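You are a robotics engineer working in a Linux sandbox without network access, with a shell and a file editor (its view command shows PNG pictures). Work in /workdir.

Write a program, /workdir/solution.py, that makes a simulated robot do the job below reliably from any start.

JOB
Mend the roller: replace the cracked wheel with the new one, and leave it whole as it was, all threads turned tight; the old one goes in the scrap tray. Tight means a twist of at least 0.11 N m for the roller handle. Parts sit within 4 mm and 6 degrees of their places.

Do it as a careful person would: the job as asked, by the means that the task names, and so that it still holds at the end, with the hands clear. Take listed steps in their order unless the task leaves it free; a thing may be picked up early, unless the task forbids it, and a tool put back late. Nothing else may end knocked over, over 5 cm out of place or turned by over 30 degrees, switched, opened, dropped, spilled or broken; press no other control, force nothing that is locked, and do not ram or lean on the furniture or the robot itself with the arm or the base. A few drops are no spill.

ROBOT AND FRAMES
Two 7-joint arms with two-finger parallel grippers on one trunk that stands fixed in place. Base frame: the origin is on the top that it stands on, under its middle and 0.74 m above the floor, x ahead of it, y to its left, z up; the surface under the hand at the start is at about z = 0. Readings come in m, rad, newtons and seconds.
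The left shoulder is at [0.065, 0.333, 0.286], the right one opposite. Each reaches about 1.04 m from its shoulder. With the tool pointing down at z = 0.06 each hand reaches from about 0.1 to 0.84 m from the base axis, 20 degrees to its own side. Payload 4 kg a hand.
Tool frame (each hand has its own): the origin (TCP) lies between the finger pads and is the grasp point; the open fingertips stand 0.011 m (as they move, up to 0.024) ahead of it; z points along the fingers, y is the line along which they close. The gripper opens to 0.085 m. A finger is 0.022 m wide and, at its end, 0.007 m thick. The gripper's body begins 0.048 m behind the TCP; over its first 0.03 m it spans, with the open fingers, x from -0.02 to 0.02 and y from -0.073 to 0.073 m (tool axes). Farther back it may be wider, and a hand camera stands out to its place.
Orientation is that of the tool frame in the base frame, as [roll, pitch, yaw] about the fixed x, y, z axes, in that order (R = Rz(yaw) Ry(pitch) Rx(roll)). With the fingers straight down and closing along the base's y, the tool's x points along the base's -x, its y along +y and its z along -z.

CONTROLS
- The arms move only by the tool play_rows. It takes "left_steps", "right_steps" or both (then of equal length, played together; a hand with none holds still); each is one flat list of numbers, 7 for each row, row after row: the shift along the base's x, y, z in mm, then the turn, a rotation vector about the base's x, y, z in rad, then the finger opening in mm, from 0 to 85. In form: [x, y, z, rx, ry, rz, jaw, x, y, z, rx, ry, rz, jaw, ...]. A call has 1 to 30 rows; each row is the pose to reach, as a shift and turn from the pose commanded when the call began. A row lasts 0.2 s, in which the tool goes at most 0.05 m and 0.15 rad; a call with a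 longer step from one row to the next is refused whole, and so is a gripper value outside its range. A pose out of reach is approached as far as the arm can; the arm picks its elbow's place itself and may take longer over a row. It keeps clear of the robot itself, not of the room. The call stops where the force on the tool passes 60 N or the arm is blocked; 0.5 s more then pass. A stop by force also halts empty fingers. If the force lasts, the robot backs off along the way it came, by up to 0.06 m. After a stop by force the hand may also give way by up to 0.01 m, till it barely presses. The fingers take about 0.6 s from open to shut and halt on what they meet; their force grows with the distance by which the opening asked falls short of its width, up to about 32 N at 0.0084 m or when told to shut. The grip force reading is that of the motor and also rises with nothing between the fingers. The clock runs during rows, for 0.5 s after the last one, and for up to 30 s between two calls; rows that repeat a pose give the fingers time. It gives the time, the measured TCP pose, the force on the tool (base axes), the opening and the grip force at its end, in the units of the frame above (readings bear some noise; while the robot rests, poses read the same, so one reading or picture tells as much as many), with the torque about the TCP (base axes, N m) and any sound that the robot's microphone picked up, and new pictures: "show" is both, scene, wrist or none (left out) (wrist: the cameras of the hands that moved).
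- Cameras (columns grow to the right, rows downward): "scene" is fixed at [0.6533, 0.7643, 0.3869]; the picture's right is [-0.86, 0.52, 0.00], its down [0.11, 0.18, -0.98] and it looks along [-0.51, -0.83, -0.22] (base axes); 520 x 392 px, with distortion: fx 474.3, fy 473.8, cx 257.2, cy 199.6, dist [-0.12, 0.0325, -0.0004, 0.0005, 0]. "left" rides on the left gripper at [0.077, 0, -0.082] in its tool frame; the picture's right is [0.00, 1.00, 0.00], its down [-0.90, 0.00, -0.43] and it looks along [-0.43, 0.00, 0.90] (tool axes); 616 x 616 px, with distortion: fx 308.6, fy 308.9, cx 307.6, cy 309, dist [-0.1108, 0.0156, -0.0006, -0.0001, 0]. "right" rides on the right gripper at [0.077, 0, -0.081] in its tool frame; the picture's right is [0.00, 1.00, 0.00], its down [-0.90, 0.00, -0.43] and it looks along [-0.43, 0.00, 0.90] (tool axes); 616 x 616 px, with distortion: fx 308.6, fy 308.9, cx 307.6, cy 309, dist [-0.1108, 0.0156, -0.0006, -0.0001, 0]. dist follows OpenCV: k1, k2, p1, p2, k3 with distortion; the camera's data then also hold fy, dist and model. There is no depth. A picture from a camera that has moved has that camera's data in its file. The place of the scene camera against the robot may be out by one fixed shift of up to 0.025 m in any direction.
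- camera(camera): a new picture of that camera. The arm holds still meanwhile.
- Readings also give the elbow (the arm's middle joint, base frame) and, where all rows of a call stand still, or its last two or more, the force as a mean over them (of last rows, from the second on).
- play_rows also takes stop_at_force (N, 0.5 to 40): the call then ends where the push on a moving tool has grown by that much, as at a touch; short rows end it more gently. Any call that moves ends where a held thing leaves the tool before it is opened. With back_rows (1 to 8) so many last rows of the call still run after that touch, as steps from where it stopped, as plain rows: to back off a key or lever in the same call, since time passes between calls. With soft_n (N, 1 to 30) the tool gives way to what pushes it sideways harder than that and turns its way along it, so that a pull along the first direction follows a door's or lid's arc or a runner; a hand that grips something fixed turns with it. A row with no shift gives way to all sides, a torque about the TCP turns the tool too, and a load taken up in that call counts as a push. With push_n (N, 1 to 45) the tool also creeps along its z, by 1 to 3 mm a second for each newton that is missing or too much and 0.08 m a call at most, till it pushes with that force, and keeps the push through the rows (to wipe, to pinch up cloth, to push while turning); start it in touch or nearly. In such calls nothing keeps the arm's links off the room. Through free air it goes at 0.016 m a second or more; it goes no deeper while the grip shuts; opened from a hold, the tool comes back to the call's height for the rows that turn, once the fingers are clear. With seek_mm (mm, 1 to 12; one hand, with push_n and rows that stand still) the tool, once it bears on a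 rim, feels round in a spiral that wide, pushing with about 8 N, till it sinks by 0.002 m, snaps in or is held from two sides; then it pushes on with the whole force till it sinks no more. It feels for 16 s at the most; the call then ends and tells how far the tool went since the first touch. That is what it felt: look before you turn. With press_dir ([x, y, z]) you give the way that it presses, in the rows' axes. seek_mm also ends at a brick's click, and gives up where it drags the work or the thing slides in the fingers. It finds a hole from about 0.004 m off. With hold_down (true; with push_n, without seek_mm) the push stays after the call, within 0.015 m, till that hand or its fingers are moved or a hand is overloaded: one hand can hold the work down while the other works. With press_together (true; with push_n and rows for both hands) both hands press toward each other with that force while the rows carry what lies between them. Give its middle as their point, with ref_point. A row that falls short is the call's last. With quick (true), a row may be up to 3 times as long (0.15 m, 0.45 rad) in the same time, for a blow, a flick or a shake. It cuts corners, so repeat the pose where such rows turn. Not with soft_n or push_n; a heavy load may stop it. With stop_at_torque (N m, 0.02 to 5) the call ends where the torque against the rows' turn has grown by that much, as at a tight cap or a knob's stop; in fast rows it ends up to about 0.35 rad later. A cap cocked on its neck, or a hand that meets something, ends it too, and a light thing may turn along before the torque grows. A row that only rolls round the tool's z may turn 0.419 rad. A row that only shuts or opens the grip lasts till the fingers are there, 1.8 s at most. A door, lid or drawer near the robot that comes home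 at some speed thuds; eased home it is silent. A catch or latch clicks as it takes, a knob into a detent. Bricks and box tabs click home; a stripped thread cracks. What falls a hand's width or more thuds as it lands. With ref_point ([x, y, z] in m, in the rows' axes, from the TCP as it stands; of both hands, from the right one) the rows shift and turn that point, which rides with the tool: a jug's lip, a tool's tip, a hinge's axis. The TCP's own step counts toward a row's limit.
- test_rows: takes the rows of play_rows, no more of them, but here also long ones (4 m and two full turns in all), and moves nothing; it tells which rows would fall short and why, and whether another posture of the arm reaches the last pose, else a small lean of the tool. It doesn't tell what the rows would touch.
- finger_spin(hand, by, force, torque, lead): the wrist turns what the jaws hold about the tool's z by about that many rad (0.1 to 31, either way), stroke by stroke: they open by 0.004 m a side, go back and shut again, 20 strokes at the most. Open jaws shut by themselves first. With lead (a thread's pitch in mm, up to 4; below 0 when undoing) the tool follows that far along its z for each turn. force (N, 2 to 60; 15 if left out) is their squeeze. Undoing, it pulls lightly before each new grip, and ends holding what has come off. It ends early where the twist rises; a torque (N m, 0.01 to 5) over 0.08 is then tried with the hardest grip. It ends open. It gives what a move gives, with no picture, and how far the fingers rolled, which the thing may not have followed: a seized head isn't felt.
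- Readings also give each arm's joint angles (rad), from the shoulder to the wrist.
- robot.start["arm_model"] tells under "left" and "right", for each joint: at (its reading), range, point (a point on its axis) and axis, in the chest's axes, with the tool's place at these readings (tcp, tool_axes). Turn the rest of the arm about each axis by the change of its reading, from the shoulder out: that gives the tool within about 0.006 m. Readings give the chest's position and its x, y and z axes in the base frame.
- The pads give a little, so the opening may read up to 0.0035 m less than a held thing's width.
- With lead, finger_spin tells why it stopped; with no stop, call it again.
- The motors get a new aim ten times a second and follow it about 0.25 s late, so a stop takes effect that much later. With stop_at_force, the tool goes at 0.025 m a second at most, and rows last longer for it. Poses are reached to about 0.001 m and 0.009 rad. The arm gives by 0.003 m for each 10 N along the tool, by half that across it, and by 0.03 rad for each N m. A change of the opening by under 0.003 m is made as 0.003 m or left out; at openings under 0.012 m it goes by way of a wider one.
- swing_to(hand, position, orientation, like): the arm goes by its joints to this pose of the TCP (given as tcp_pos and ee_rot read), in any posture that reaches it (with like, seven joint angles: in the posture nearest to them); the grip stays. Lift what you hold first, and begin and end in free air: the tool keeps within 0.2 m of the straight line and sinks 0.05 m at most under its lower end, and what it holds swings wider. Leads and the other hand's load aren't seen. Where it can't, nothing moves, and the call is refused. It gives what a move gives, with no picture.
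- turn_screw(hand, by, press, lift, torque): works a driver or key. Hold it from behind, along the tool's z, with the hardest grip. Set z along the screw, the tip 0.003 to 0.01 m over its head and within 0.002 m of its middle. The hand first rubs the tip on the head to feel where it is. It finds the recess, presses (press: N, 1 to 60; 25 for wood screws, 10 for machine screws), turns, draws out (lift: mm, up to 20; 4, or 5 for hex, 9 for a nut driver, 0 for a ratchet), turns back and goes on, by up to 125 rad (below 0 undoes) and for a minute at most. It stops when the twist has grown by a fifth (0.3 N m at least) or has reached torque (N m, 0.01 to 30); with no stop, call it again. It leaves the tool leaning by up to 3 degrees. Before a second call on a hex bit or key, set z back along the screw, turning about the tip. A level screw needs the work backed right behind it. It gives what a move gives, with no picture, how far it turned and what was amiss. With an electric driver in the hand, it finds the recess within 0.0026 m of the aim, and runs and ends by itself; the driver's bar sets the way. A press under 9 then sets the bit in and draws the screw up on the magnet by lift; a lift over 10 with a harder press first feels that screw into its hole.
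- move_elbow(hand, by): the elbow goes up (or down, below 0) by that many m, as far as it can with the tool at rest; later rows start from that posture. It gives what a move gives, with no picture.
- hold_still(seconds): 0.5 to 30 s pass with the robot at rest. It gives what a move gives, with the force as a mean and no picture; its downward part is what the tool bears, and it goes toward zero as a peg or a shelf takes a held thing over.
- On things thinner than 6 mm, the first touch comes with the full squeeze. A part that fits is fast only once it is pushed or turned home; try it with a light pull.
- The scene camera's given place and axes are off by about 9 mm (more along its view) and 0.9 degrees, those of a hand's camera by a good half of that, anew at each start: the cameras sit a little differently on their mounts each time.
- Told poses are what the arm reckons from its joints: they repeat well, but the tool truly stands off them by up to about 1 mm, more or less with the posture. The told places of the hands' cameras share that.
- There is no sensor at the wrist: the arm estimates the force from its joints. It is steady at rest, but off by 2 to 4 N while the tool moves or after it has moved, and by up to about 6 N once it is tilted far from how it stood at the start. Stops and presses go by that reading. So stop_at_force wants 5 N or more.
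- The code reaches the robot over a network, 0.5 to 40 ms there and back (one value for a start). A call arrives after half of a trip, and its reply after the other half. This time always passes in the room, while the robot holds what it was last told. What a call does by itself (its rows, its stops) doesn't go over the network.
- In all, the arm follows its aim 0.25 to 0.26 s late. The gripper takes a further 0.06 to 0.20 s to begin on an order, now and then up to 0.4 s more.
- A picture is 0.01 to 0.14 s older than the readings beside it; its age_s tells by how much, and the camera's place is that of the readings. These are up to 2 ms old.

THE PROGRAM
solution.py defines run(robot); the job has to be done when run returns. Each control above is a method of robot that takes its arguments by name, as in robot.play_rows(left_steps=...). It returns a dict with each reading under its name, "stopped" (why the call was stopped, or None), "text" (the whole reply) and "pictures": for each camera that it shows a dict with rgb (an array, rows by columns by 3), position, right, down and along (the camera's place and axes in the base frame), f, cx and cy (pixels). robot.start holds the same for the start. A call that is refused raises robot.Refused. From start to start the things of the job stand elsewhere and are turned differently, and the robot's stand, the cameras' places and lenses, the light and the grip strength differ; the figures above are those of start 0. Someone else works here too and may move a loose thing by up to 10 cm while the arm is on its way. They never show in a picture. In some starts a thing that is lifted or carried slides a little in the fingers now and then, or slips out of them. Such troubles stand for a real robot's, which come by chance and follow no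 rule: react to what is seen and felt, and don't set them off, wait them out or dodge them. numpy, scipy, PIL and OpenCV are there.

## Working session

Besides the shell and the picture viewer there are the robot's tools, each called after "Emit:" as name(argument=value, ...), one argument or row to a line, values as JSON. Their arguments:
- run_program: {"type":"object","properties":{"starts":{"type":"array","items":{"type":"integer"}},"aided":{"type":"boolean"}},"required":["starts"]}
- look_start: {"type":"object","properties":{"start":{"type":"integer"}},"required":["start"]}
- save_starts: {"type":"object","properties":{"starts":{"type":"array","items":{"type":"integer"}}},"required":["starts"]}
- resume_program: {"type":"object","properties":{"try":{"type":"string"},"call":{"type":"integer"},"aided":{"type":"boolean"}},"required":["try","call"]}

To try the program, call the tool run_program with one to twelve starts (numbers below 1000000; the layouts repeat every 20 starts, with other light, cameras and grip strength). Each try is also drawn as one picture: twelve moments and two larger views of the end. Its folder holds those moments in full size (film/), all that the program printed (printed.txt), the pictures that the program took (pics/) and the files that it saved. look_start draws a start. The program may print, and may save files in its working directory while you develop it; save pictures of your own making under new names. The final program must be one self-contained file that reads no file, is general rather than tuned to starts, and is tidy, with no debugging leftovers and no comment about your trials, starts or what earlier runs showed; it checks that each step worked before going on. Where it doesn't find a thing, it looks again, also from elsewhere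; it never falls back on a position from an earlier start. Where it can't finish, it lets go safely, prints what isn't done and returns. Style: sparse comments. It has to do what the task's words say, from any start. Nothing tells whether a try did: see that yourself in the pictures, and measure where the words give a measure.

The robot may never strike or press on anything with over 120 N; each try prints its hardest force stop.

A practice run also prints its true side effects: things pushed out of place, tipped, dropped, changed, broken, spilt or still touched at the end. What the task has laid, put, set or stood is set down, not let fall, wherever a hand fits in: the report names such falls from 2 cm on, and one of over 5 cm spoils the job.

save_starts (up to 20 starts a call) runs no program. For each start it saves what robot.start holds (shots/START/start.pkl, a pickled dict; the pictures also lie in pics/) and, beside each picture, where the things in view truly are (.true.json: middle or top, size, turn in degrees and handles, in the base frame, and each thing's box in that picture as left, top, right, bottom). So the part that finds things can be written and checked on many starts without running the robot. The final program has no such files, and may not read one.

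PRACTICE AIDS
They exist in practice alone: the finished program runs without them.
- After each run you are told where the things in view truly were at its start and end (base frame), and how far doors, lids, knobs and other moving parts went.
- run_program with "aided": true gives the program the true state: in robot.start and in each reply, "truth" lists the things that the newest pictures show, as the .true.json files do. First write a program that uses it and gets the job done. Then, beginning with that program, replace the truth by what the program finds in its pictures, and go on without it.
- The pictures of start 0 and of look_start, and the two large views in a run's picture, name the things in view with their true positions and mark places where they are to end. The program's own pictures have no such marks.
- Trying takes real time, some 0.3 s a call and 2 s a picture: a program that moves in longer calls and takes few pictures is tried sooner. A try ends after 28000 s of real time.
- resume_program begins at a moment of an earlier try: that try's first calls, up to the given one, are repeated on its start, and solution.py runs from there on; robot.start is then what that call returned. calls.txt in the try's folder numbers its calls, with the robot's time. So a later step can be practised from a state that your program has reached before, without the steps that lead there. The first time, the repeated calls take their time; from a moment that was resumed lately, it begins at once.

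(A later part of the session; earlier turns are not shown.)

```bash
cd /workdir && cat dev/build.sh && dev/build.sh final && wc -l solution.py && sed -n 1,520p solution.py
```

```text
#!/bin/sh
cd /workdir
if [ "$1" = final ]; then cat dev/a_vision.py dev/b_motion.py dev/c_job.py > solution.py; else cat dev/a_vision.py dev/b_motion.py dev/c_job.py dev/z_log.py $1 > solution.py; fi
python3 -m py_compile solution.py && wc -l solution.py
1527 solution.py
1527 solution.py
"""Mends the dough roller: handle off, parts off down to the cracked wheel, new wheel on, all back, handle tight."""
import copy
import itertools
from contextlib import suppress

import cv2
import numpy as np
from scipy.ndimage import map_coordinates, maximum_filter
from scipy.spatial.transform import Rotation as Rot

rad = np.radians
norm = np.linalg.norm
UP = np.array([0.0, 0.0, 1.0])
SPIKE_STEP = rad(36)
MOUNT_SPREAD = np.array([0.005, 0.005, 0.01, 0.01, 0.01, 0.01])
CELL = 0.002
GRID = np.stack(np.meshgrid(np.arange(-0.2, 1.0, CELL), np.arange(-0.85, 0.85, CELL), indexing='ij'), -1)


def wrap(angle, period=2 * np.pi):
    return (angle + period / 2) % period - period / 2


def about(x=0.0, y=0.0, z=0.0):
    return Rot.from_euler('xyz', [x, y, z]).as_matrix()


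def heading(vector):
    return np.arctan2(vector[1], vector[0])


def at(place, z):
    return np.array([place[0], place[1], z])


def apart(a, b):
    return np.hypot(a[0] - b[0], a[1] - b[1])


def lathe(profile, sides=48):
    """Corners, in m, of a round solid given as (radius, height) pairs in mm."""
    a = np.arange(sides) * 2 * np.pi / sides
    return np.concatenate([np.c_[r * np.cos(a), r * np.sin(a), np.full(sides, z)] for r, z in profile]) / 1000


def disc(radius):
    return lathe([(radius - 0.85, -6), (radius, -5.15), (radius, 5.15), (radius - 0.85, 6)])


class Shape:
    """A kind of part: convex solids about its middle, the colour mix that outlines it, and how it is gripped."""

    def __init__(self, solids, tint, width, jaw, depth):
        self.solids, self.tint, self.width, self.jaw, self.depth = solids, tint, width, jaw, depth
        self.corners = np.concatenate(solids)
        self.half = self.corners[:, 2].max()
        self.radius = self.corners[:, 0].max()
        self.likely = 0.4 if tint is None else 0.55


SPIKE = lathe([(3.95, 18), (1.6, 27.45), (0.9, 28.05)], 16)[:, [2, 0, 1]]
WHEEL = Shape([disc(19.1)] + [SPIKE @ about(z=k * SPIKE_STEP).T for k in range(10)], None, 0.0543, 0.070, 0.011)
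SPACER = Shape([disc(11.7)], (-1.7, 0, 1), 0.0228, 0.040, 0.019)
HANDLE = Shape([lathe([(14.5, -35), (14.95, -32), (11.3, -26.9)]),
                lathe([(11.3, -26.9), (12.55, -10), (13.2, 10.3), (12.3, 28.5), (7.75, 35)])], (1, -1, 0), 0.0264, 0.046, 0.021)
SEATS = [0.0902 + 0.01185 * k for k in range(9)]
HANDLE_SEAT = 0.229
STUD_TOP, PITCH = 0.207, 0.00125
TRAY_SIZE = np.array([0.130, 0.110])
TRAY_RIM, TRAY_FLOOR = 0.025, 0.004


def finger_length(opening):
    return np.interp(opening, [0.025, 0.055, 0.070, 0.085], [0.0248, 0.0205, 0.0165, 0.011])


class Camera:
    """A camera's colour balance, and how it truly sits on its mount: a shift and a turn in its own axes."""

    def __init__(self, picture):
        colours = picture['rgb'][::4, ::4].reshape(-1, 3) + 1.0
        tones = colours / colours.mean(1, keepdims=True)
        greyish = (colours.max(1) < 245) & (colours.min(1) > 60) & (np.ptp(tones, axis=1) < 0.3)
        self.balance = np.float32(1 / np.median(tones[greyish], 0) if greyish.any() else np.ones(3))
        self.mount = np.zeros(6)
        self.calibrated = False


class View:
    def __init__(self, picture, camera):
        self.lens, self.camera = picture, camera
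        self.place = np.array(picture['position'], float)
        self.axes = Rot.from_matrix(np.column_stack([picture[k] for k in ('right', 'down', 'along')])).as_matrix()
        self.rgb = cv2.GaussianBlur(picture['rgb'] * camera.balance, (0, 0), 0.7)
        self.usable = np.pad(np.ones(np.subtract(self.rgb.shape[:2], 6), np.uint8), 3)

    def mounted(self, mount):
        view = copy.copy(self)
        view.camera = copy.copy(self.camera)
        view.camera.mount = mount
        return view

    def pixels(self, points, mount=None):
        mount = self.camera.mount if mount is None else mount
        q = (points - self.place - self.axes @ mount[:3]) @ (self.axes @ Rot.from_rotvec(mount[3:]).as_matrix())
        x, y = (np.clip(q[..., k] / np.maximum(q[..., 2], 1e-3), -2.5, 2.5) for k in (0, 1))
        k1, k2, p1, p2, k3 = self.lens['dist']
        r = np.minimum(x * x + y * y, 3.0)
        gain = 1 + r * (k1 + r * (k2 + r * k3))
        u = self.lens['f'] * (x * gain + 2 * p1 * x * y + p2 * (r + 2 * x * x)) + self.lens['cx']
        v = self.lens['fy'] * (y * gain + 2 * p2 * x * y + p1 * (r + 2 * y * y)) + self.lens['cy']
        return np.where(q[..., 2:] > 1e-3, np.stack([u, v], -1), -1e4)

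    def hide(self, points):
        cv2.fillConvexPoly(self.usable, cv2.convexHull(np.round(self.pixels(points)).astype(np.int32)), 0)

    def hide_fingers(self, tcp, axes, opening):
        gap, tip = opening / 2 - 0.0012, finger_length(opening) + 0.0015
        pad = [(0.0125, gap, tip), (0.0125, gap + 0.011, tip), (0.0125, gap, tip - 0.04), (0.0125, gap + 0.018, tip - 0.04)]
        link = [(0.019, gap + 0.003, tip - 0.034), (0.019, gap + 0.024, tip - 0.036), (0.02, 0.008, -0.06), (0.02, 0.07, -0.06)]
        palm = [(0.02, 0.0, -0.052), (0.02, 0.05, -0.052), (0.035, 0.0, -0.07), (0.035, 0.07, -0.07)]
        for side in (1, -1):
            for corners in (pad, link, palm):
                self.hide(tcp + np.concatenate([np.multiply(corners, (x, side, 1)) for x in (1, -1)]) @ axes.T)

    def shows(self, uv):
        return map_coordinates(self.usable, [uv[..., 1], uv[..., 0]], order=0) > 0

    def flat(self, image, z, grid=GRID):
        """The image as laid out on the level plane at z, and where that plane is in sight."""
        uv = self.pixels(np.dstack([grid, np.full(grid.shape[:2], z)])).astype(np.float32)
        near = norm(grid - self.place[:2], axis=2) < 1.5 * (self.place[2] - z)
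        return (cv2.remap(image, uv, None, cv2.INTER_LINEAR, borderMode=cv2.BORDER_REPLICATE),
                near & (cv2.remap(self.usable, uv, None, cv2.INTER_NEAREST) > 0))

    def contrast(self, a, b):
        return (self.rgb[..., a] - self.rgb[..., b]) / (self.rgb[..., a] + self.rgb[..., b] + 10)

    def red(self):
        return (self.contrast(0, 1) - 1.5 * abs(self.contrast(1, 2)) > 0.15).astype(np.float32)

    def blue(self):
        return ((self.contrast(2, 0) > 0.18) & (self.rgb[..., 0] < 90)).astype(np.float32)

    def bare(self):
        """Pixels of plain grey table top."""
        shade = cv2.GaussianBlur(np.log(self.rgb + 25), (0, 0), 1.3)
        slope = np.hypot(cv2.Sobel(shade, -1, 1, 0), cv2.Sobel(shade, -1, 0, 1)).max(2) / 8
        warm = cv2.blur(self.contrast(0, 2), (5, 5))
        return ((slope < 0.03) & (warm < 0.11)).astype(np.float32)


def outline(shape, view, centre, turn):
    """Points of the shape, in its own axes, that lie on its outline in the view, with outward normals in the picture."""
    hulls = []
    for solid in shape.solids:
        uv = view.pixels(centre + solid @ turn.T)
        order = cv2.convexHull(uv.astype(np.float32), returnPoints=False).ravel()
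        side = np.roll(uv[order], -1, 0) - uv[order]
        length = norm(side, axis=1) + 1e-9
        hulls.append((solid[order], uv[order], side, length, side[:, ::-1] * (1, -1) / length[:, None]))
    points, normals = [], []
    for k, (corner, start, side, length, normal) in enumerate(hulls):
        run = np.r_[0, np.cumsum(length)]
        along = np.arange(1.0, run[-1], 2.5)
        i = np.searchsorted(run, along) - 1
        share = ((along - run[i]) / length[i])[:, None]
        uv = start[i] + side[i] * share
        keep = np.ones(len(i), bool)
        for _, other, _, _, facing in hulls[:k] + hulls[k + 1:]:
            keep &= (uv @ facing.T - (other * facing).sum(1)).max(1) > 0.5
        points.append((corner[i] * (1 - share) + np.roll(corner, -1, 0)[i] * share)[keep])
        normals.append(normal[i][keep])
    return np.concatenate(points), np.concatenate(normals)


def step_out(shape, view, uv, direction):
    """How much the colour changes over one pixel in the given direction, as it would on leaving the shape."""
    ahead, behind = (cv2.remap(view.rgb, (uv + s * direction).astype(np.float32), None, cv2.INTER_LINEAR,
                               borderMode=cv2.BORDER_REPLICATE) for s in (0.5, -0.5))
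    return norm(behind - ahead, axis=2) / np.sqrt(3) if shape.tint is None else (behind - ahead) @ np.float32(shape.tint)


def best_shift(shape, view, centre, turn, slack):
    points, normals = outline(shape, view, centre, turn)
    if len(points) < 8:
        return 0.0, np.zeros(2)
    every = max(1, len(points) // 90)
    uv, normals = view.pixels(centre + points[::every] @ turn.T), normals[::every, None]
    span = min(45.0, slack * view.lens['f'] / norm(centre - view.place))
    steps = np.linspace(-span, span, 2 * int(span / 1.5 + 1) + 1)
    shifts = np.stack(np.meshgrid(steps, steps), -1).reshape(-1, 2)
    uv = uv[:, None] + shifts
    across = step_out(shape, view, uv, normals) - abs(step_out(shape, view, uv, normals[..., ::-1] * (1, -1)))
    score = (np.clip(across / 6, -0.3, 1) * view.shows(uv)).mean(0)
    return score.max(), shifts[score.argmax()]


def find_edges(shape, view, centre, turn, shift, reach):
    points, normals = outline(shape, view, centre, turn)
    uv = view.pixels(centre + points @ turn.T) + shift
    seen = view.shows(uv)
    if seen.sum() < 8:
        return None
    points, normals, uv = points[seen], normals[seen], uv[seen]
    offsets = np.arange(-reach - 0.5, reach + 0.6, 0.5)
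    step = step_out(shape, view, uv[:, None] + normals[:, None] * offsets[:, None], normals[:, None])
    i = step[:, 1:-1].argmax(1) + 1
    a, b, c = (step[np.arange(len(i)), i + k] for k in (-1, 0, 1))
    offset = offsets[i] + 0.5 * np.clip(0.5 * (a - c) / np.minimum(a - 2 * b + c, -1e-6), -1, 1)
    return view, points, normals, uv + normals * offset[:, None], (b > 3) & (b >= a) & (b >= c), seen.mean()


class Fit:
    """The pose in which a shape's outline lies on the edges of the views.

    It starts from the best of the given turns, within slack of the centre. spread is the doubt about shift and turn,
    in the shape's own axes. A given mount is fitted too. quality is the share of the outline that was found.
    """

    def __init__(self, shape, views, centre, turns, spread, slack, mount=None):
        calibrate = mount is not None
        self.shape, self.centre, self.quality = shape, np.array(centre, float), 0.0
        self.mount = mount if calibrate else views[0].camera.mount
        trials = [[best_shift(shape, view.mounted(self.mount), self.centre, turn, slack) for view in views] for turn in turns]
        best = int(np.argmax([sum(score for score, _ in trial) for trial in trials]))
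        self.turn, shifts = turns[best], [shift for _, shift in trials[best]]
        start, weight = (self.centre, self.turn), np.r_[spread, MOUNT_SPREAD if calibrate else []] ** -2.0
        x = np.r_[np.zeros(6), self.mount if calibrate else []]

        def unpack(x):
            return (start[0] + start[1] @ x[:3], start[1] @ Rot.from_rotvec(x[3:6]).as_matrix(),
                    x[6:] if calibrate else self.mount)

        def misses(x):
            centre, turn, mount = unpack(x)
            return np.concatenate([((view.pixels(centre + points @ turn.T, mount) - found) * normals).sum(1)
                                   for view, points, normals, found, _, _ in edges])

        for reach, scales in ((3.5, (20, 6, 2, 1)), (3, (1, 0.7)), (2.5, (0.7, 0.5)), (2.5, (0.5, 0.5))):
            edges = [find_edges(shape, view.mounted(self.mount), self.centre, self.turn, shift, reach)
                     for view, shift in zip(views, shifts)]
            edges = [e for e in edges if e]
            if not edges:
                return
            clear = np.concatenate([e[4] for e in edges])
            for scale in scales:
                miss = misses(x)
                slopes = np.column_stack([(misses(x + 1e-6 * unit) - miss) / 1e-6 for unit in np.eye(len(x))])
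                weighted = slopes.T * (clear / (1 + (miss / scale) ** 2))
                x = x - np.linalg.solve(weighted @ slopes + np.diag(weight), weighted @ miss + weight * x)
            self.centre, self.turn, self.mount = unpack(x)
            shifts = np.zeros((len(views), 2))
        found = np.split(clear & (abs(misses(x)) < 1.0), np.cumsum([len(e[1]) for e in edges])[:-1])
        shares = [hit.mean() * min(1.0, e[5] / 0.45) for hit, e in zip(found, edges)]
        self.quality = float(np.sum(shares) / len(views))

    @property
    def yaw(self):
        return heading(self.turn[:, 0])

    @property
    def tilt(self):
        return np.arccos(min(1.0, abs(self.turn[2, 2])))


def fit_with_mount(shape, views, centre, turns, spread, slack):
    """A fit that also finds how the camera sits, tried from several depths since those change the outline's size."""
    first = max((Fit(shape, views, centre, turns, spread, slack, np.r_[0, 0, depth, 0, 0, 0])
                 for depth in np.arange(-3, 4) * 0.008), key=lambda fit: fit.quality)
    second = Fit(shape, views, at(first.centre, centre[2]), [first.turn], spread, 0.003, first.mount)
    return max(first, second, key=lambda fit: fit.quality)


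def peaks(score, least, spacing=0.03):
    tops = np.argwhere((score >= least) & (score == maximum_filter(score, int(2 * spacing / CELL) + 1)))
    kept = []
    for i, j in sorted(tops.tolist(), key=lambda ij: -score[ij[0], ij[1]]):
        if all(apart(GRID[i, j], GRID[other]) > spacing for other in kept):
            kept.append((i, j))
    return [GRID[ij] for ij in kept]


def ring(inner, outer, waves=0):
    span = int(outer / CELL) + 1
    x, y = np.mgrid[-span:span + 1, -span:span + 1] * CELL
    inside = (np.hypot(x, y) >= inner) & (np.hypot(x, y) <= outer)
    return inside * np.exp(1j * waves * np.arctan2(y, x)) / inside.sum()


def mean_over(image, kernel):
    return cv2.filter2D(image.astype(np.float32), -1, kernel.real.astype(np.float32))


def swing_over(image, kernel):
    return np.sqrt(np.maximum(mean_over(image ** 2, kernel) - mean_over(image, kernel) ** 2, 0))


def likeness(shape, view, floor=0.0):
    """For each place on the floor, how much the view looks like the shape there; over 1 is worth a closer look."""
    if shape is WHEEL:
        grey, seen = view.flat(view.rgb.mean(2), floor + 0.009)
        fine = grey - cv2.GaussianBlur(grey, (0, 0), 2)
        band, star, hub = ring(0.0205, 0.027), ring(0.0205, 0.027, 10), ring(0.009, 0.015)
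        spikes = np.hypot(mean_over(fine, star), mean_over(fine, star * 1j)) / (swing_over(fine, band) + 1.5)
        bore = mean_over(grey, hub - np.pad(ring(0, 0.003), 6)) / (swing_over(grey, hub) + 2)
        return cv2.dilate(spikes, np.ones((3, 3))) * np.clip(bore / 3, 0, 1) * (mean_over(seen, band) > 0.7) / 0.29
    colour, seen = view.flat(view.red() if shape is HANDLE else view.blue(), floor + (0.009 if shape is SPACER else 0.02))
    return 4.5 * (mean_over(colour * seen, ring(0, 0.025 if shape is HANDLE else 0.014)) - mean_over(colour, ring(0.05, 0.06)))


def roller_sightings(views):
    """Places where the views agree on a red handle over a red foot, likeliest first."""
    grid, score = GRID[::2, ::2], 0
    for view in views:
        red = cv2.GaussianBlur(view.red(), (0, 0), 3) if view.lens['f'] < view.rgb.shape[1] * 0.7 else \
            0.5 * cv2.GaussianBlur(cv2.dilate(view.red(), np.ones((15, 25))), (0, 0), 4)
        for z, weight in ((0.205, 1), (0.22, 1), (0.235, 1), (0.25, 1), (0.17, -0.5), (0.29, -0.5)):
            uv = view.pixels(np.dstack([grid, np.full(grid.shape[:2], z)]))
            score = score + weight * map_coordinates(red, [uv[..., 1], uv[..., 0]], order=1)
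    score = cv2.resize(cv2.GaussianBlur(score, (0, 0), 1), GRID.shape[1::-1])
    return peaks(score, 1.5, 0.06)


def tray_likeness(slopes, yaw):
    axes = about(z=yaw)[:2, :2]
    local, sides = np.moveaxis(np.mgrid[-45:46, -45:46] * CELL, 0, -1) @ axes, []
    for k in (0, 1):
        edge = 0
        for gx, gy, seen in slopes:
            across, along = (abs(gx * float(axes[0, i]) + gy * float(axes[1, i])) for i in (k, 1 - k))
            edge = edge + cv2.dilate(np.clip((across - 2 * along) / 0.06, 0, 1), np.ones((2, 2))) * seen
        edge = edge / np.maximum(sum(seen for _, _, seen in slopes), 1)
        for sign in (1, -1):
            rim, beyond = ((abs(sign * local[..., k] - TRAY_SIZE[k] / 2 - out) < 0.002)
                           & (abs(local[..., 1 - k]) < TRAY_SIZE[1 - k] / 2 - 0.012) for out in (-0.002, 0.018))
            sides.append(mean_over(edge, rim / rim.sum() - 0.5 * beyond / beyond.sum()))
    return (np.mean(sides, 0) + np.min(sides, 0)) / 2


def find_tray(views, near, within):
    """Middle and yaw of the tray, by its four straight rims; None if the views do not show it."""
    low, high = (np.clip(((near[:2] + s * (within + 0.1) - GRID[0, 0]) / CELL).astype(int), 0, None) for s in (-1, 1))
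    grid, slopes = GRID[low[0]:high[0], low[1]:high[1]], []
    for view in views:
        shade, seen = view.flat(np.log(view.rgb.mean(2) + 25), TRAY_RIM - 0.002, grid)
        slopes.append((cv2.Sobel(shade, -1, 0, 1) / 8, cv2.Sobel(shade, -1, 1, 0) / 8, seen))
    best, found = 0.45, None
    for yaw in rad(np.arange(0, 180, 6)):
        score = tray_likeness(slopes, yaw) * (norm(grid - near[:2], axis=2) < within)
        if score.max() > best:
            best, found = score.max(), (grid[np.unravel_index(score.argmax(), score.shape)], yaw)
    return found


ELBOW_ROOM = (0.33, 0.44)
CLUTTER_TOP = 0.27


class Failed(Exception):
    """A step cannot be finished."""


class Astray(Exception):
    """A part is not where it was taken to be."""


# A hand pose is [x, y, z, roll, tilt, azimuth]: azimuth is the side that the camera is on, tilt raises that side.
def axes_of(poses):
    poses = np.asarray(poses)
    return Rot.from_euler('xyz', poses[..., 3:] * (1, -1, 1) + (np.pi, 0, 0)).as_matrix()


def pose_of(place, axes):
    roll, pitch, yaw = Rot.from_matrix(axes).as_euler('xyz')
    return np.r_[place, wrap(roll - np.pi), -pitch, yaw]


def raised(pose, z):
    return np.r_[pose[:2], z, pose[3:]]


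def moved(pose, shift):
    return np.r_[pose[:3] + shift, pose[3:]]


def rolled(pose, angle):
    return np.r_[pose[:5], pose[5] + angle]


def level(angle):
    return np.array([np.cos(angle), np.sin(angle), 0.0])


def circle(count):
    return np.arange(count) * 2 * np.pi / count


def column(place, radius, top, bottom=-1.0):
    return [place[0], place[1], radius, bottom, top]


def gaps(balls, columns):
    """Distance from each ball (x, y, z, radius) to the nearest upright column."""
    balls, columns = balls[..., None, :], np.asarray(columns)
    beside = np.hypot(balls[..., 0] - columns[:, 0], balls[..., 1] - columns[:, 1]) - columns[:, 2]
    over = np.maximum(balls[..., 2] - columns[:, 4], columns[:, 3] - balls[..., 2])
    outside = np.hypot(np.maximum(beside, 0), np.maximum(over, 0)) + np.minimum(np.maximum(beside, over), 0)
    return (outside - balls[..., 3]).min(-1)


def depth_in(region):
    return cv2.distanceTransform(np.uint8(region), cv2.DIST_L2, 5) * np.float32(CELL)


def between(start, way, step, turn):
    poses = []
    for end in way:
        count = int(max(1, np.ceil(norm((end - start)[:3]) / step), np.ceil(norm((end - start)[3:]) / turn)))
        poses += [start + (end - start) * k / count for k in range(1, count + 1)]
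        start = end
    return np.array(poses)


class Arm:
    UPPER, FORE, HAND = 0.421, 0.314, 0.3095
    LENS, LENS_PITCH = np.array([0.077, 0.0, -0.082]), rad(25.5)

    def __init__(self, robot, side, room):
        self.robot, self.side, self.room = robot, side, room
        model = robot.start['arm_model'][side]
        self.shoulder = np.add(robot.start['chest position'], model['point'][1])
        self.sense = -np.sign(np.dot(model['axis'][6], model['tool_axes'][2]))
        self.swivel = np.sign(model['axis'][0][2])
        self.camera = Camera(robot.start['pictures'][side])
        self.jaw, self.load = 0.085, None
        self.read(robot.start)

    def bearing(self, pose):
        return heading(pose[:3] - self.HAND * axes_of(pose)[:, 2] - self.shoulder)

    def read(self, reply):
        self.axes = about(*reply[self.side + '_ee_rot'])
        self.angles = reply[self.side + '_joint angles']
        pose = pose_of(reply[self.side + '_tcp_pos'], self.axes)
        middle = self.bearing(pose) + np.clip(self.sense * self.angles[6], -0.45, 0.45)
        self.pose = np.r_[pose[:5], middle + wrap(pose[5] - middle)]
        self.opening, self.elbow = reply[self.side + '_opening'], np.array(reply[self.side + '_elbow'])
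        return reply.get('stopped') or ''

    def view(self, picture):
        view = View(picture, self.camera)
        view.hide_fingers(self.pose[:3], self.axes, self.opening)
        return view

    def look(self):
        self.rows([self.pose])
        return self.view(self.robot.camera(camera=self.side)['pictures'][self.side])

    def joints(self, poses, most_roll=2.85):
        """Wrist and raised elbow for each pose, and how near it comes to the arm's limits (inf: beyond them)."""
        along = axes_of(poses)[:, :, 2]
        wrist = poses[:, :3] - self.HAND * along
        out = wrist - self.shoulder
        span, bearing = norm(out, axis=1), np.arctan2(out[:, 1], out[:, 0])
        rise = np.arcsin(out[:, 2] / span) + np.arccos(
            np.clip((self.UPPER ** 2 + span ** 2 - self.FORE ** 2) / (2 * self.UPPER * span), -1, 1))
        elbow = self.shoulder + self.UPPER * np.c_[np.cos(rise) * np.cos(bearing), np.cos(rise) * np.sin(bearing), np.sin(rise)]
        bend = np.arccos(np.clip(((wrist - elbow) * along).sum(1) / norm(wrist - elbow, axis=1), -1, 1))
        roll = abs(poses[:, 5] - bearing)
        strain = 20 * np.maximum(abs(span - 0.49) - 0.21, 0) + 3 * np.maximum(bend - 1.8, 0) + 0.3 * (roll / 2) ** 4
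        beyond = (span < 0.245) | (span > 0.727) | (bend > 2.02) | (roll > most_roll) | (abs(bearing) > 2.2)
        return wrist, elbow, np.where(beyond, np.inf, strain)

    def balls(self, poses, opening=None):
        """The hand, the forearm and the load as balls (x, y, z, radius); the first five are camera and gripper body."""
        if opening is None:
            opening = self.load.shape.width if self.load else max(self.jaw, self.opening)
        gap, tip = opening / 2, finger_length(opening)
        local = [(0.08, 0, -0.095, 0.03), (0.05, 0, -0.12, 0.025), (0, 0, -0.085, 0.04)]
        pairs = [(0, 0.6 * gap + 0.028, -0.05, 0.02), (0, 0.2 * gap + 0.048, -0.063 - 0.55 * gap, 0.016),
                 (0, gap + 0.01, tip - 0.035, 0.015), (0.006, gap + 0.004, tip - 0.005, 0.005),
                 (-0.006, gap + 0.004, tip - 0.005, 0.005), (0.055, 0.024, -0.148, 0.022)]
        local += [(x, side * y, z, radius) for x, y, z, radius in pairs for side in (1, -1)]
        local += [(-0.036, 0, -0.103, 0.02)] + [(0, 0, -back, 0.047) for back in np.arange(0.13, 0.32, 0.045)]
        if self.load:
            shape = self.load.shape
            rim = lathe([(1000 * shape.radius, 1000 * z) for z in (-shape.half, shape.half)], 8)
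            local += [(*point, 0.001) for point in self.load.offset + rim @ self.load.attitude.T]
        local = np.array(local)
        wrist, elbow, _ = self.joints(poses)
        centres = np.concatenate([poses[:, None, :3] + local[:, :3] @ axes_of(poses).transpose(0, 2, 1),
                                  np.linspace(wrist, elbow, 6, axis=1)[:, 1:]], 1)
        return np.dstack([centres, np.tile(np.r_[local[:, 3], [0.05] * 5], (len(poses), 1))])

    def steps(self, poses):
        turns = Rot.from_matrix(axes_of(poses) @ self.axes.T).as_rotvec()
        for before, turn in zip(turns, turns[1:]):
            if norm(turn - before) > np.pi:
                turn *= 1 - 2 * np.pi / norm(turn)
        rows = np.c_[(np.array(poses)[:, :3] - self.pose[:3]) * 1000, turns, np.full(len(poses), self.jaw * 1000)]
        return {self.side + '_steps': rows.ravel().tolist()}

    def allowed(self, way):
        poses = between(self.pose, way, 0.4, 0.7)
        try:
            return 'every row is in reach' in self.robot.test_rows(**self.steps(poses))['text']
        except self.robot.Refused:
            return False

    def drawn_in(self, pose):
        """The pose, brought toward the shoulder by as much as it lies beyond the arm's stretch."""
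        out = self.joints(pose[None])[0][0] - self.shoulder
        excess = norm(out[:2]) - np.sqrt(max(0.72 ** 2 - out[2] ** 2, 0.01))
        return moved(pose, -max(excess, 0) * level(heading(out)))

    def route(self, goal, columns):
        """A clear way to the goal, as low as may be: up, across and down. Unseen places are avoided as far as possible."""
        floor = 0.25 if apart(self.pose, goal) > 0.13 else 0
        heights = max(self.pose[2], goal[2], floor) + np.array([0, 0.03, 0.06, 0.1, 0.16, 0.22])
```

```bash
cd /workdir && sed -n 520,1030p solution.py
```

```text
        heights = max(self.pose[2], goal[2], floor) + np.array([0, 0.03, 0.06, 0.1, 0.16, 0.22])
        ends = self.balls(np.array([self.pose, goal]))
        needed, wanted = min(0.02, gaps(ends, columns).min()) - 0.003, np.minimum(0.03, self.room.leeway(ends).min(0)) - 0.006
        best, least = None, np.inf
        for swerve, lean in ((0, 1), (-0.1, 1), (0.1, 1), (0, 0), (-0.1, 0), (0.1, 0)):
            middle = (self.pose + goal) / 2
            corners = np.array([self.pose, moved(middle, swerve * level(self.bearing(middle))), goal]) * (1, 1, 1, lean, lean, 1)
            for z in [*heights, max(min(self.pose[2], goal[2]), floor)]:
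                way = [self.drawn_in(raised(corner, z)) for corner in corners] + [goal]
                poses = between(self.pose, way, 0.015, 0.12)
                balls = self.balls(poses)
                free = np.isfinite(self.joints(poses, 3.6)[2]) | (norm(poses - self.pose, axis=1) < 0.05)
                lack = np.maximum(wanted - self.room.leeway(balls).min(0), 0).sum()
                if lack < least and free.all() and gaps(balls, columns).min() > needed:
                    best, least = way, lack - 0.005
                if least < 0:
                    return best
        return best

    def travel(self, way):
        """Follows the way, slowly and by touch where it leads into places not seen to be free."""
        poses = between(self.pose, way, 0.034, 0.125)
        leeway = self.room.leeway(self.balls(np.vstack([self.pose, poses])))
        doubtful = (leeway[1:] < np.minimum(leeway[0], 0) - 0.005).any(1)
        for slow, stretch in itertools.groupby(range(len(poses)), doubtful.__getitem__):
            stretch = poses[list(stretch)]
            if not (all(self.feel(pose, 0.005, 12) for pose in stretch) if slow else self.go(*stretch)):
                return False
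        return True

    def ranked(self, options, ignore=None, opening=None, alone=False):
        """Options are (cost, poses, ...). Those that the hand has reach and room for, best first."""
        if not options:
            return []
        ways = np.array([option[1] for option in options])
        count, length = ways.shape[:2]
        middle = np.array([self.bearing(way[0]) for way in ways])
        ways[:, :, 5] += (middle + wrap(ways[:, 0, 5] - middle) - ways[:, 0, 5])[:, None]
        poses = ways.reshape(-1, 6)
        balls = self.balls(poses, opening)
        gap = gaps(balls, self.room.columns(None if alone else self, ignore)).min(1)
        gap = np.minimum(gap, 3 * (balls[:, :5, 2] - balls[:, :5, 3]).min(1))
        cost = self.joints(poses)[2] + np.where(gap < 0.001, np.inf, 40 * np.maximum(0.025 - gap, 0))
        cost = (cost + self.room.risk(balls)).reshape(count, length).max(1) + 0.08 * abs(ways[:, 0, 5] - self.pose[5])
        cost += [option[0] for option in options]
        return [(cost[i], ways[i], *options[i][2:]) for i in np.argsort(cost) if np.isfinite(cost[i])]

    def reach(self, options, ignore=None, opening=None):
        """Goes to the first pose of the best option that works, and gives that option; None if none does."""
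        ranked = self.ranked(options, ignore, opening)[:40]
        return self.first_of(ranked) or (self.first_of(ranked) if ranked and self.unjam() else None)

    def first_of(self, options):
        patience = 24
        for option in options:
            way = self.route(option[1][0], self.room.columns(self))
            if way is None:
                continue
            if not self.allowed(way + list(option[1][1:])):
                patience -= 1
            elif self.travel(way):
                return option
            else:
                patience -= 8
            if patience <= 0:
                break
        return None

    def rows(self, poses, **stops):
        stopped = self.read(self.robot.play_rows(**self.steps(poses), **stops))
        if self.load and 'left the tool' in stopped:
            self.read(self.robot.hold_still(seconds=1.0))
        if self.load and self.opening < 0.012:
            part, self.load = self.load, None
            part.centre = self.pose[:3].copy()
            raise Astray(f'the {part.name} slipped from the fingers')
        return stopped

    def go(self, *way, step=0.035, turn=0.13, **stops):
        """Moves through the poses; tells whether it arrived."""
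        poses = between(self.pose, way, step, turn)
        for i in range(0, len(poses), 22):
            if self.rows(poses[i:i + 22], **stops) or norm((self.pose - poses[i:i + 22][-1])[:3]) > 0.006:
                return False
        return abs(wrap(self.pose[3:] - poses[-1][3:])).max() < 0.06

    def feel(self, goal, step, force=6):
        """Moves to the goal or until it meets something: a stop counts only if it comes again at the same place."""
        for _ in range(6):
            before = self.pose
            if self.go(goal, step=step, stop_at_force=force):
                return True
            if norm((self.pose - before)[:3]) < 0.0012:
                break
        return False

    def settle(self, pose):
        for _ in range(3):
            if norm((self.pose - pose)[:3]) > 0.0004 or norm((self.pose - pose)[3:]) > 0.008:
                self.go(pose, step=0.02)
        return norm((self.pose - pose)[:3]) < 0.002

    def lift(self, z):
        if self.pose[2] < z:
            self.go(raised(self.pose, z), step=0.015)

    def set_jaw(self, opening):
        self.jaw = opening
        for _ in range(3):
            before = self.opening
            self.rows([self.pose] * 2)
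            if abs(self.opening - opening) < 0.003 or (opening == 0 and abs(self.opening - before) < 0.001):
                break

    def straighten(self):
        """Brings an arm whose elbow has wandered sideways, or whose wrist has flipped, back into its usual posture."""
        elbow_off = norm(self.elbow - self.joints(self.pose[None])[1][0])
        if elbow_off < 0.1 and abs(self.angles[0]) < 2.0 and abs(self.angles[4]) < 2.0 and self.angles[5] > 0:
            return
        high = raised(self.pose, max(self.pose[2], 0.34))
        if not (self.allowed([high]) and self.go(high)):
            self.read(self.robot.move_elbow(hand=self.side, by=0.3))
            return
        flat = self.drawn_in(high * (1, 1, 1, 0, 0, 1))
        bearing = self.bearing(flat)
        roll = np.clip(wrap(flat[5] - bearing), -2.4, 2.4)
        like = np.array([self.swivel * bearing, self.angles[1], 0, self.angles[3], 0, 1.5, self.sense * roll])
        try:
            self.read(self.robot.swing_to(hand=self.side, position=flat[:3].tolist(), like=like.tolist(),
                                          orientation=[np.pi, 0.0, float(wrap(bearing + roll))]))
        except self.robot.Refused:
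            pass

    def unjam(self):
        """Frees an arm that cannot rise where it is, or that is twisted; tells whether it moved."""
        before, back = self.angles, moved(self.pose, 0.04 * UP - 0.06 * level(self.bearing(self.pose)))
        gap = gaps(self.balls(np.linspace(self.pose, back, 8)), self.room.columns(self)).min(1)
        if self.pose[2] < 0.25 and not self.allowed([raised(self.pose, 0.3)]) and gap.min() > min(gap[0], 0.01) - 0.002:
            self.feel(back, 0.005, 12)
        self.straighten()
        return self.angles is not before


class Part:
    def __init__(self, name, shape, seat, cracked=False):
        self.name, self.shape, self.seat, self.cracked = name, shape, seat, cracked
        self.centre, self.turn, self.on_axle = None, np.eye(3), False
        self.offset, self.attitude = None, None

    @property
    def lying(self):
        return abs(self.turn[2, 2]) < 0.5

    def take(self, fit, on_axle):
        self.centre, self.turn, self.on_axle = fit.centre, fit.turn, on_axle

    def corners(self, margin=1.0):
        return self.centre + margin * self.shape.corners @ self.turn.T


class Room:
    """What is known to stand where, and how much of the table has been seen to be bare."""

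    def __init__(self):
        self.arms, self.parts, self.axle, self.tray = [], [], None, None
        self.bare = np.zeros(GRID.shape[:2], bool)
        self.space = self.to_walls = self.to_clutter = np.zeros(GRID.shape[:2], np.float32)

    def learn(self, view):
        """Charts the distances to the end of the bare table, to where a wall might be, and to big hidden patches."""
        bare, seen = view.flat(view.bare(), 0.0)
        _, labels = cv2.connectedComponents(np.uint8(depth_in((bare > 0.9) & seen) > 0.026))
        shared = np.bincount(labels[self.bare | (norm(GRID - self.axle[:2], axis=2) < 0.2)])
        self.bare |= depth_in(~np.isin(labels, np.flatnonzero(shared > 600)) | (labels == 0)) < 0.023
        self.space = depth_in(self.bare)
        self.to_clutter = depth_in(depth_in(~self.bare) < 0.074) - 0.074
        free = np.uint8((abs(GRID - (0.22, 0)) < ELBOW_ROOM).all(2) | (self.space > 0.05))
        cv2.fillConvexPoly(free, cv2.convexHull(cv2.findNonZero(free)), 1)
        self.to_walls = depth_in(free > 0) - depth_in(free == 0)

    @staticmethod
    def value(chart, places):
        cells = (np.asarray(places)[..., :2] - GRID[0, 0]) / CELL
        return map_coordinates(chart, [np.atleast_1d(cells[..., k]) for k in (0, 1)], order=0, mode='nearest')

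    def leeway(self, balls):
        """For each pose, the gaps to where a wall might be and to whatever big thing hides the table."""
        wall = self.value(self.to_walls, balls) + 0.03
        clutter = np.maximum(self.value(self.to_clutter, balls), balls[..., 2] - CLUTTER_TOP)
        return (np.dstack([wall, clutter]) - balls[..., 3:]).min(1)

    def risk(self, balls):
        hand = balls[:, :5]
        low = np.maximum(hand[..., 3] - self.value(self.space, hand), 0) * (hand[..., 2] - hand[..., 3] < CLUTTER_TOP)
        return 8 * low.sum(1) + 35 * np.maximum(0.03 - self.leeway(balls), 0).sum(1)

    def trunk(self):
        columns = [column((0, 0), 0.05, 0.045)] + [column(arm.shoulder, 0.055, 0.35) for arm in self.arms]
        columns += [column((x, 0), 0.032, 0.1) for x in (0.045, 0.0, -0.045, -0.09)]
        return columns + [column((-0.26 * (z - 0.1), 0), 0.03, z + 0.03, z - 0.03) for z in np.arange(0.13, 0.7, 0.06)]

    def columns(self, mover=None, ignore=None):
        columns = self.trunk() + [column(self.axle, 0.058, 0.046)]
        if ignore is None or not ignore.on_axle:
            columns += [column(self.axle, 0.029, 0.192), column(self.axle, 0.006, STUD_TOP)]
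        for part in self.parts:
            if part.centre is not None and part is not ignore and not any(arm.load is part for arm in self.arms) \
                    and not (part.on_axle and ignore and ignore.on_axle):
                radius = max(part.shape.radius, part.shape.half) if part.lying else part.shape.radius
                columns.append(column(part.centre, radius, part.corners()[:, 2].max()))
        if self.tray:
            edge = np.array([(s, t)[::k] for s in (-1, 1) for t in np.linspace(-1, 1, 9) for k in (1, -1)]) * (TRAY_SIZE / 2 - 0.003)
            columns += [column(place, 0.005, TRAY_RIM) for place in self.tray[0] + edge @ about(z=self.tray[1])[:2, :2].T]
        for arm in self.arms:
            if mover and arm is not mover:
                columns += [column(ball, ball[3] + 0.01, ball[2] + ball[3], ball[2] - ball[3]) for ball in arm.balls(arm.pose[None])[0]]
        return columns

    def could_hold(self, place):
        hidden = self.value(self.to_clutter, place)[0] < -0.07 and not self.in_tray(place, 0)
        return not hidden and apart(place, self.axle) > 0.045 and gaps(np.r_[place, 0.01, 0], self.trunk()) > 0

    def in_tray(self, place, margin):
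        return bool(self.tray) and (abs((place[:2] - self.tray[0]) @ about(z=self.tray[1])[:2, :2]) < TRAY_SIZE / 2 - margin).all()


FOUND, CLEAR = 0.4, 0.52
HANDLE_DOUBT = [0.01, 0.01, 0.0003, 0.005, 0.005, 1e-4]
WHEEL_TURNS = [about(z=a) for a in rad(np.arange(0, 36, 3))]


class Job:
    def __init__(self, robot):
        self.robot, self.room = robot, Room()
        self.room.arms = self.arms = [Arm(robot, side, self.room) for side in ('left', 'right')]
        self.main, self.lean, self.yaw = None, np.zeros(3), 0.0
        self.handle = Part('handle', HANDLE, HANDLE_SEAT)
        self.stack = [Part('spacer', SPACER, z) if k % 2 else Part('wheel', WHEEL, z) for k, z in enumerate(SEATS)]
        self.left_to_do = ['find the roller and the parts']

    def mend(self):
        self.find_roller()
        cracked = self.read_stack()
        level_of = self.stack.index(cracked)
        new = Part('new wheel', WHEEL, cracked.seat)
        above = self.stack[level_of + 1:]
        self.locate_tray(self.room.axle, 0.4)
        self.search(new, self.room.axle)
        self.room.parts.append(new)
        steps = [(f'take off the {part.name}', self.park, part) for part in [self.handle] + above[::-1]]
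        steps += [('put the cracked wheel in the tray', self.scrap, cracked)]
        steps += [(f'put on the {part.name}', self.mount, part) for part in [new] + above]
        steps += [('screw the handle on tight', self.screw_on, self.handle)]
        for k, (_, step, part) in enumerate(steps):
            self.left_to_do = [text for text, _, _ in steps[k:]]
            self.persist(step, part)
        self.left_to_do = []

    def persist(self, step, part):
        for _ in range(7):
            try:
                return step(part)
            except Astray as trouble:
                print(f'{trouble}; looking again')
                self.recover(part)
        raise Failed(f'the {part.name} went astray too often')

    # Choosing and placing the arms

    def other(self, arm):
        return self.arms[1 - self.arms.index(arm)]

    def use(self, arm, place):
        """Gets the other hand out of the way of work between the roller and the place."""
        idle = self.other(arm)
        lane = np.concatenate([np.linspace(start[:2], place[:2], 6) for start in (arm.shoulder, arm.pose, self.room.axle)]
                              + [np.linspace(arm.shoulder[:2], self.room.axle[:2], 6)])

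        def crowding(pose):
            return 12 * max(0, 0.36 - norm(lane - pose[:2], axis=1).min()) + 3 * max(0, 0.5 - apart(pose, self.room.axle))

        options = []
        for bearing in rad(np.arange(-90, 91, 10)):
            for radius in (0.26, 0.32, 0.42):
                for side in (-2.4, 2.4):
                    pose = np.r_[at(idle.shoulder + radius * level(bearing), 0.42), 0, 0, bearing + side]
                    options.append((crowding(pose) + 0.2 * abs(bearing), [pose]))
        best = idle.ranked(options)
        if best and (crowding(idle.pose) > crowding(best[0][1][0]) + 0.4 or idle.pose[2] < 0.3):
            idle.reach(options)
        return arm

    def viewpoints(self, arm, target, height, avoid=()):
        options = []
        outward = heading(target[:2] - arm.shoulder[:2])
        for slant, side in [(0, 0)] + [(slant, side) for slant in (0.35, 0.7) for side in circle(6)]:
            lens = at(target, height) - slant * (height - target[2]) * level(outward + side)
            ray = np.c_[np.linspace(target + 0.03 * UP, lens, 16)[1:], np.zeros(15)]
            cost = slant + 40 * max(0, 0.025 - gaps(ray, self.room.columns()).min())
            cost += 3 * any(apart(lens, place) < 0.1 for place in avoid)
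            for azimuth in circle(12):
                for tilt in rad([0, 15, 30]):
                    axes = axes_of([0, 0, 0, 0, tilt, azimuth])
                    ahead = (target - lens) @ axes
                    pitch = np.arctan2(-ahead[0], ahead[2]) - arm.LENS_PITCH
                    if -0.5 < pitch < -0.05 and abs(ahead[1] / ahead[2]) < 0.75:
                        options.append((cost + 0.5 * abs(pitch + 0.25), [np.r_[lens - axes @ arm.LENS, 0, tilt, azimuth]]))
        return options

    def view_of(self, arm, target, height=0.42, avoid=()):
        """A picture of the target from above the things on the table, or None if the hand cannot get there."""
        if arm.reach(self.viewpoints(arm, target, height, avoid)) is None:
            return None
        if not arm.load and arm.jaw < 0.07:
            arm.set_jaw(0.085)
        return self.without_known(arm, arm.look())

    def without_known(self, arm, view):
        if arm.load:
            view.hide(arm.pose[:3] + (arm.load.offset + 1.25 * arm.load.shape.corners @ arm.load.attitude.T) @ arm.axes.T)
        return view

    def sweep(self, near, within):
        """Views of the table, spreading out from a place."""
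        targets = [at(near, 0) + (x, y, 0) for x in np.arange(-4, 5) * 0.2 for y in np.arange(-4, 5) * 0.2]
        for target in sorted(targets, key=lambda t: apart(t, near) + 0.3 * apart(t, self.main.pose)):
            close = norm(GRID - target[:2], axis=2) < 0.14
            if apart(target, near) > within or (apart(target, near) > 0.01 and not self.room.space[close].max(initial=0) > 0.02):
                continue
            for arm in (self.main, self.other(self.main)):
                best = arm.ranked(self.viewpoints(arm, target, 0.42), alone=True)
                view = self.view_of(self.use(arm, target), target) if best and best[0][0] < 3 else None
                if view:
                    self.room.learn(view)
                    yield arm, view
                    break

    # Finding things

    def find_roller(self):
        start = self.robot.start['pictures']
        self.views = [arm.view(start[arm.side]) for arm in self.arms]
        guesses = roller_sightings(self.views + [View(start['scene'], Camera(start['scene']))])
        guesses = [g for g in guesses if 0.05 < g[0] < 0.62 and abs(g[1]) < 0.45][:2]
        for guess in guesses + [(x, y) for x in (0.24, 0.48) for y in (0, 0.25, -0.25)]:
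            self.expect_roller(guess)
            for view in self.views:
                self.room.learn(view)
            view = self.view_of(self.use(self.main, self.room.axle), self.handle.centre, 0.46)
            if view is None:
                continue
            self.views.append(view)
            self.room.learn(view)
            for spot in peaks(likeness(HANDLE, view, HANDLE_SEAT - 0.02), 0.8)[:3]:
                fit = fit_with_mount(HANDLE, [view], at(spot, HANDLE_SEAT), [np.eye(3)], HANDLE_DOUBT, 0.015)
                if fit.quality >= FOUND:
                    self.expect_roller(fit.centre)
                    if self.measure_roller(view):
                        return
        raise Failed('the roller was not found')

    def expect_roller(self, place):
        self.room.axle, self.room.parts = at(place, 0), [self.handle]
        self.handle.centre, self.handle.on_axle = at(place, HANDLE_SEAT), True
        self.main = min(self.arms, key=lambda arm: abs(apart(arm.shoulder, place) - 0.45))

    def measure_roller(self, first):
        """Fits the handle from several sides, which also tells how the hand's camera truly sits."""
        arm = self.use(self.main, self.room.axle)
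        arm.straighten()
        views = [first] if first.camera is arm.camera else []
        outward, fit = heading(self.room.axle - arm.shoulder), None
        for plan in (((0.33, 30, 0), (0.305, 0, -80), (0.305, 0, 80)), ((0.27, 0, 40), (0.27, 25, -40), (0.28, 0, -130))):
            for z, tilt, side in plan:
                options = [(abs(turn) / 60 + abs(lean) / 20 + 10 * back,
                            [np.r_[at(self.room.axle - back * level(outward), z), 0, rad(tilt + lean), outward + rad(side + turn)]])
                           for turn in range(-60, 61, 15) for lean in (-15, 0, 15) for back in (0, 0.03) if z > 0.3 or not back]
                if arm.reach(options):
                    views.append(arm.look())
            fit = fit_with_mount(HANDLE, views, self.handle.centre, [np.eye(3)], HANDLE_DOUBT, 0.02) if len(views) > 1 else None
            if not fit or fit.quality < 0.6:
                return False
            self.handle.take(fit, True)
            self.room.axle = at(fit.centre, 0)
        arm.camera.mount, arm.camera.calibrated = fit.mount, True
        self.close_views = views
        for view in views:
            if view is not first:
                self.views.append(view)
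                self.room.learn(view)
        return True

    def read_stack(self):
        """Measures how the spikes are turned, and picks out the cracked wheel by its brown colour."""
        for view in self.close_views:
            view.hide(self.handle.corners(1.05))
        fit = Fit(WHEEL, self.close_views, self.axle_at(SEATS[-1]), WHEEL_TURNS, [0.001, 0.001, 0.001, 0.005, 0.005, 0.1], 0.001)
        if fit.quality < 0.35:
            raise Failed('the wheels on the roller were not made out')
        self.yaw = fit.yaw
        spikes = np.array([level(self.yaw + k * SPIKE_STEP) for k in range(10)])
        brownness = {}
        for part in self.stack:
            part.centre, part.turn, part.on_axle = self.axle_at(part.seat), about(z=self.yaw), True
            if part.shape is WHEEL:
                tones = [0.0]
                for view in self.close_views:
                    toward = (view.place - part.centre) / norm(view.place - part.centre)
                    uv = view.pixels(part.centre + 0.002 * UP + 0.023 * spikes[spikes @ toward > 0.15])
                    tones += list(map_coordinates(view.contrast(0, 2), [uv[:, 1], uv[:, 0]], order=1)[view.shows(uv)])
                brownness[part] = np.mean(tones)
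        cracked = max(brownness, key=brownness.get)
        if brownness[cracked] < np.median(list(brownness.values())) + 0.07:
            raise Failed('no cracked wheel was seen')
        cracked.name, cracked.cracked = 'cracked wheel', True
        self.room.parts += self.stack
        return cracked

    def axle_at(self, z):
        return at(self.room.axle + self.lean * (z - 0.025), z)

    def locate_tray(self, near, within):
        found = find_tray(self.views, near, within)
        views = self.sweep(near, within + 0.2)
        while found is None:
            _, view = next(views, (None, None))
            if view is None:
                raise Failed('the scrap tray was not found')
            found = find_tray([view], view.place, 0.25)
        self.room.tray = found

    def fit_resting(self, part, views, place, slack, known=False):
        """The best fit of a part at rest on the table near the place; a handle or spacer may lie on its side."""
        shape, fitted = part.shape, Fit if views[0].camera.calibrated or len(views) == 1 else fit_with_mount
        floor = TRAY_FLOOR if self.room.in_tray(place, 0.01) else 0.0
        guesses = [(shape.half, WHEEL_TURNS if shape is WHEEL else [np.eye(3)], [slack, slack, 0.0005, 0.03, 0.03, 0.1])]
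        if shape is not WHEEL:
            guesses.append((shape.radius - 0.001 * (shape is HANDLE), [about(y=np.pi / 2, z=a) for a in circle(36)],
                            [0.0005, slack, slack, 0.2, 0.04, 0.001]))
        fits = []
        for z, turns, spread in guesses:
            if not fits or not known or fits[0].quality < 0.85:
                fits.append(fitted(shape, views, at(place, floor + z), turns, spread, slack))
        fit = max(fits, key=lambda f: f.quality - 0.15 * (shape is SPACER and f.tilt > 1))
        if shape is WHEEL:
            uv = views[0].pixels(fit.centre + lathe([(13, 6)], 16) @ fit.turn.T, fit.mount)
            brown = np.median(map_coordinates(views[0].contrast(0, 2), [uv[:, 1], uv[:, 0]], order=1)) > 0.1
            fit.quality *= brown == part.cracked
        return fit

    def search(self, part, near):
        part.centre, part.on_axle = None, False
        recent = [(self.main, view) for view in self.views if view.camera is self.main.camera]
        self.views = []
        for arm, view in itertools.chain(recent, self.sweep(near, 0.75)):
            guesses = [guess for guess in peaks(likeness(part.shape, view), 1) if self.room.could_hold(guess)]
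            for guess in sorted(guesses, key=lambda guess: apart(guess, near))[:8]:
                fit = self.fit_resting(part, [view], guess, 0.02 if part.shape is HANDLE else 0.006)
                taken = any(other.shape is part.shape and other.centre is not None and not other.on_axle
                            and apart(other.centre, fit.centre) < 0.018 for other in self.room.parts)
                if fit.quality >= part.shape.likely and not taken and self.confirm(arm, part, fit, view):
                    return
        raise Failed(f'the {part.name} was not found')

    def confirm(self, arm, part, fit, view):
        """A sighting counts once a view from elsewhere finds the part at the same place, as it would not for a print."""
        slack, views = 0.005 if arm.camera.calibrated else 0.015, [view]
        for _ in range(2):
            view = self.view_of(self.use(arm, fit.centre), at(fit.centre, 0), avoid=[view.place for view in views])
            if view is None:
                return False
            views.append(view)
            self.room.learn(view)
            second = self.fit_resting(part, [view], fit.centre, 1.5 * slack)
            if second.quality >= part.shape.likely and norm(second.centre - fit.centre) < slack:
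                part.take(second, False)
                if self.room.in_tray(part.centre, -0.05):
                    self.room.tray = find_tray(views, self.room.tray[0], 0.05) or self.room.tray
                return True
        return False

    def fit_on_axle(self, part, views, z):
        fit = Fit(part.shape, views, self.axle_at(z), WHEEL_TURNS if part.shape is WHEEL else [np.eye(3)],
                  [0.002, 0.002, 0.003 if part.shape is HANDLE or len(views) > 1 else 0.0003, 0.02, 0.02, 0.1], 0.003)
        fit.quality *= apart(fit.centre, self.room.axle) < 0.0035
        return fit

    def see_on_axle(self, part, view):
        fit = self.fit_on_axle(part, [view], part.centre[2] if part.shape is HANDLE or not self.seated(part) else part.seat)
        if fit.quality >= FOUND:
            part.take(fit, True)
            self.lean = at(fit.centre - self.room.axle, 0) / (fit.centre[2] - 0.025)
        return fit.quality >= FOUND

    def seated(self, part):
        return part.on_axle and abs(part.centre[2] - part.seat) < 0.0025

    def inspect_axle(self, part):
        """Looks from two sides whether the part is on the axle, and how high."""
        arm, views = self.use(self.main, self.room.axle), []
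        part.centre, part.on_axle = self.axle_at(part.seat), True
        z = 0.30 if part.shape is HANDLE else 0.26
        for _ in range(2):
            options = [(2.0 * (bool(views) and abs(wrap(azimuth - arm.pose[5])) < 1.3), [np.r_[at(self.room.axle, z), 0, tilt, azimuth]])
                       for azimuth in circle(18) for tilt in (0, 0.2)]
            if arm.reach(options):
                views.append(arm.look())
        if not views:
            raise Failed('the roller is out of reach')
        fit = self.fit_on_axle(part, views, part.seat)
        if fit.quality < FOUND:
```

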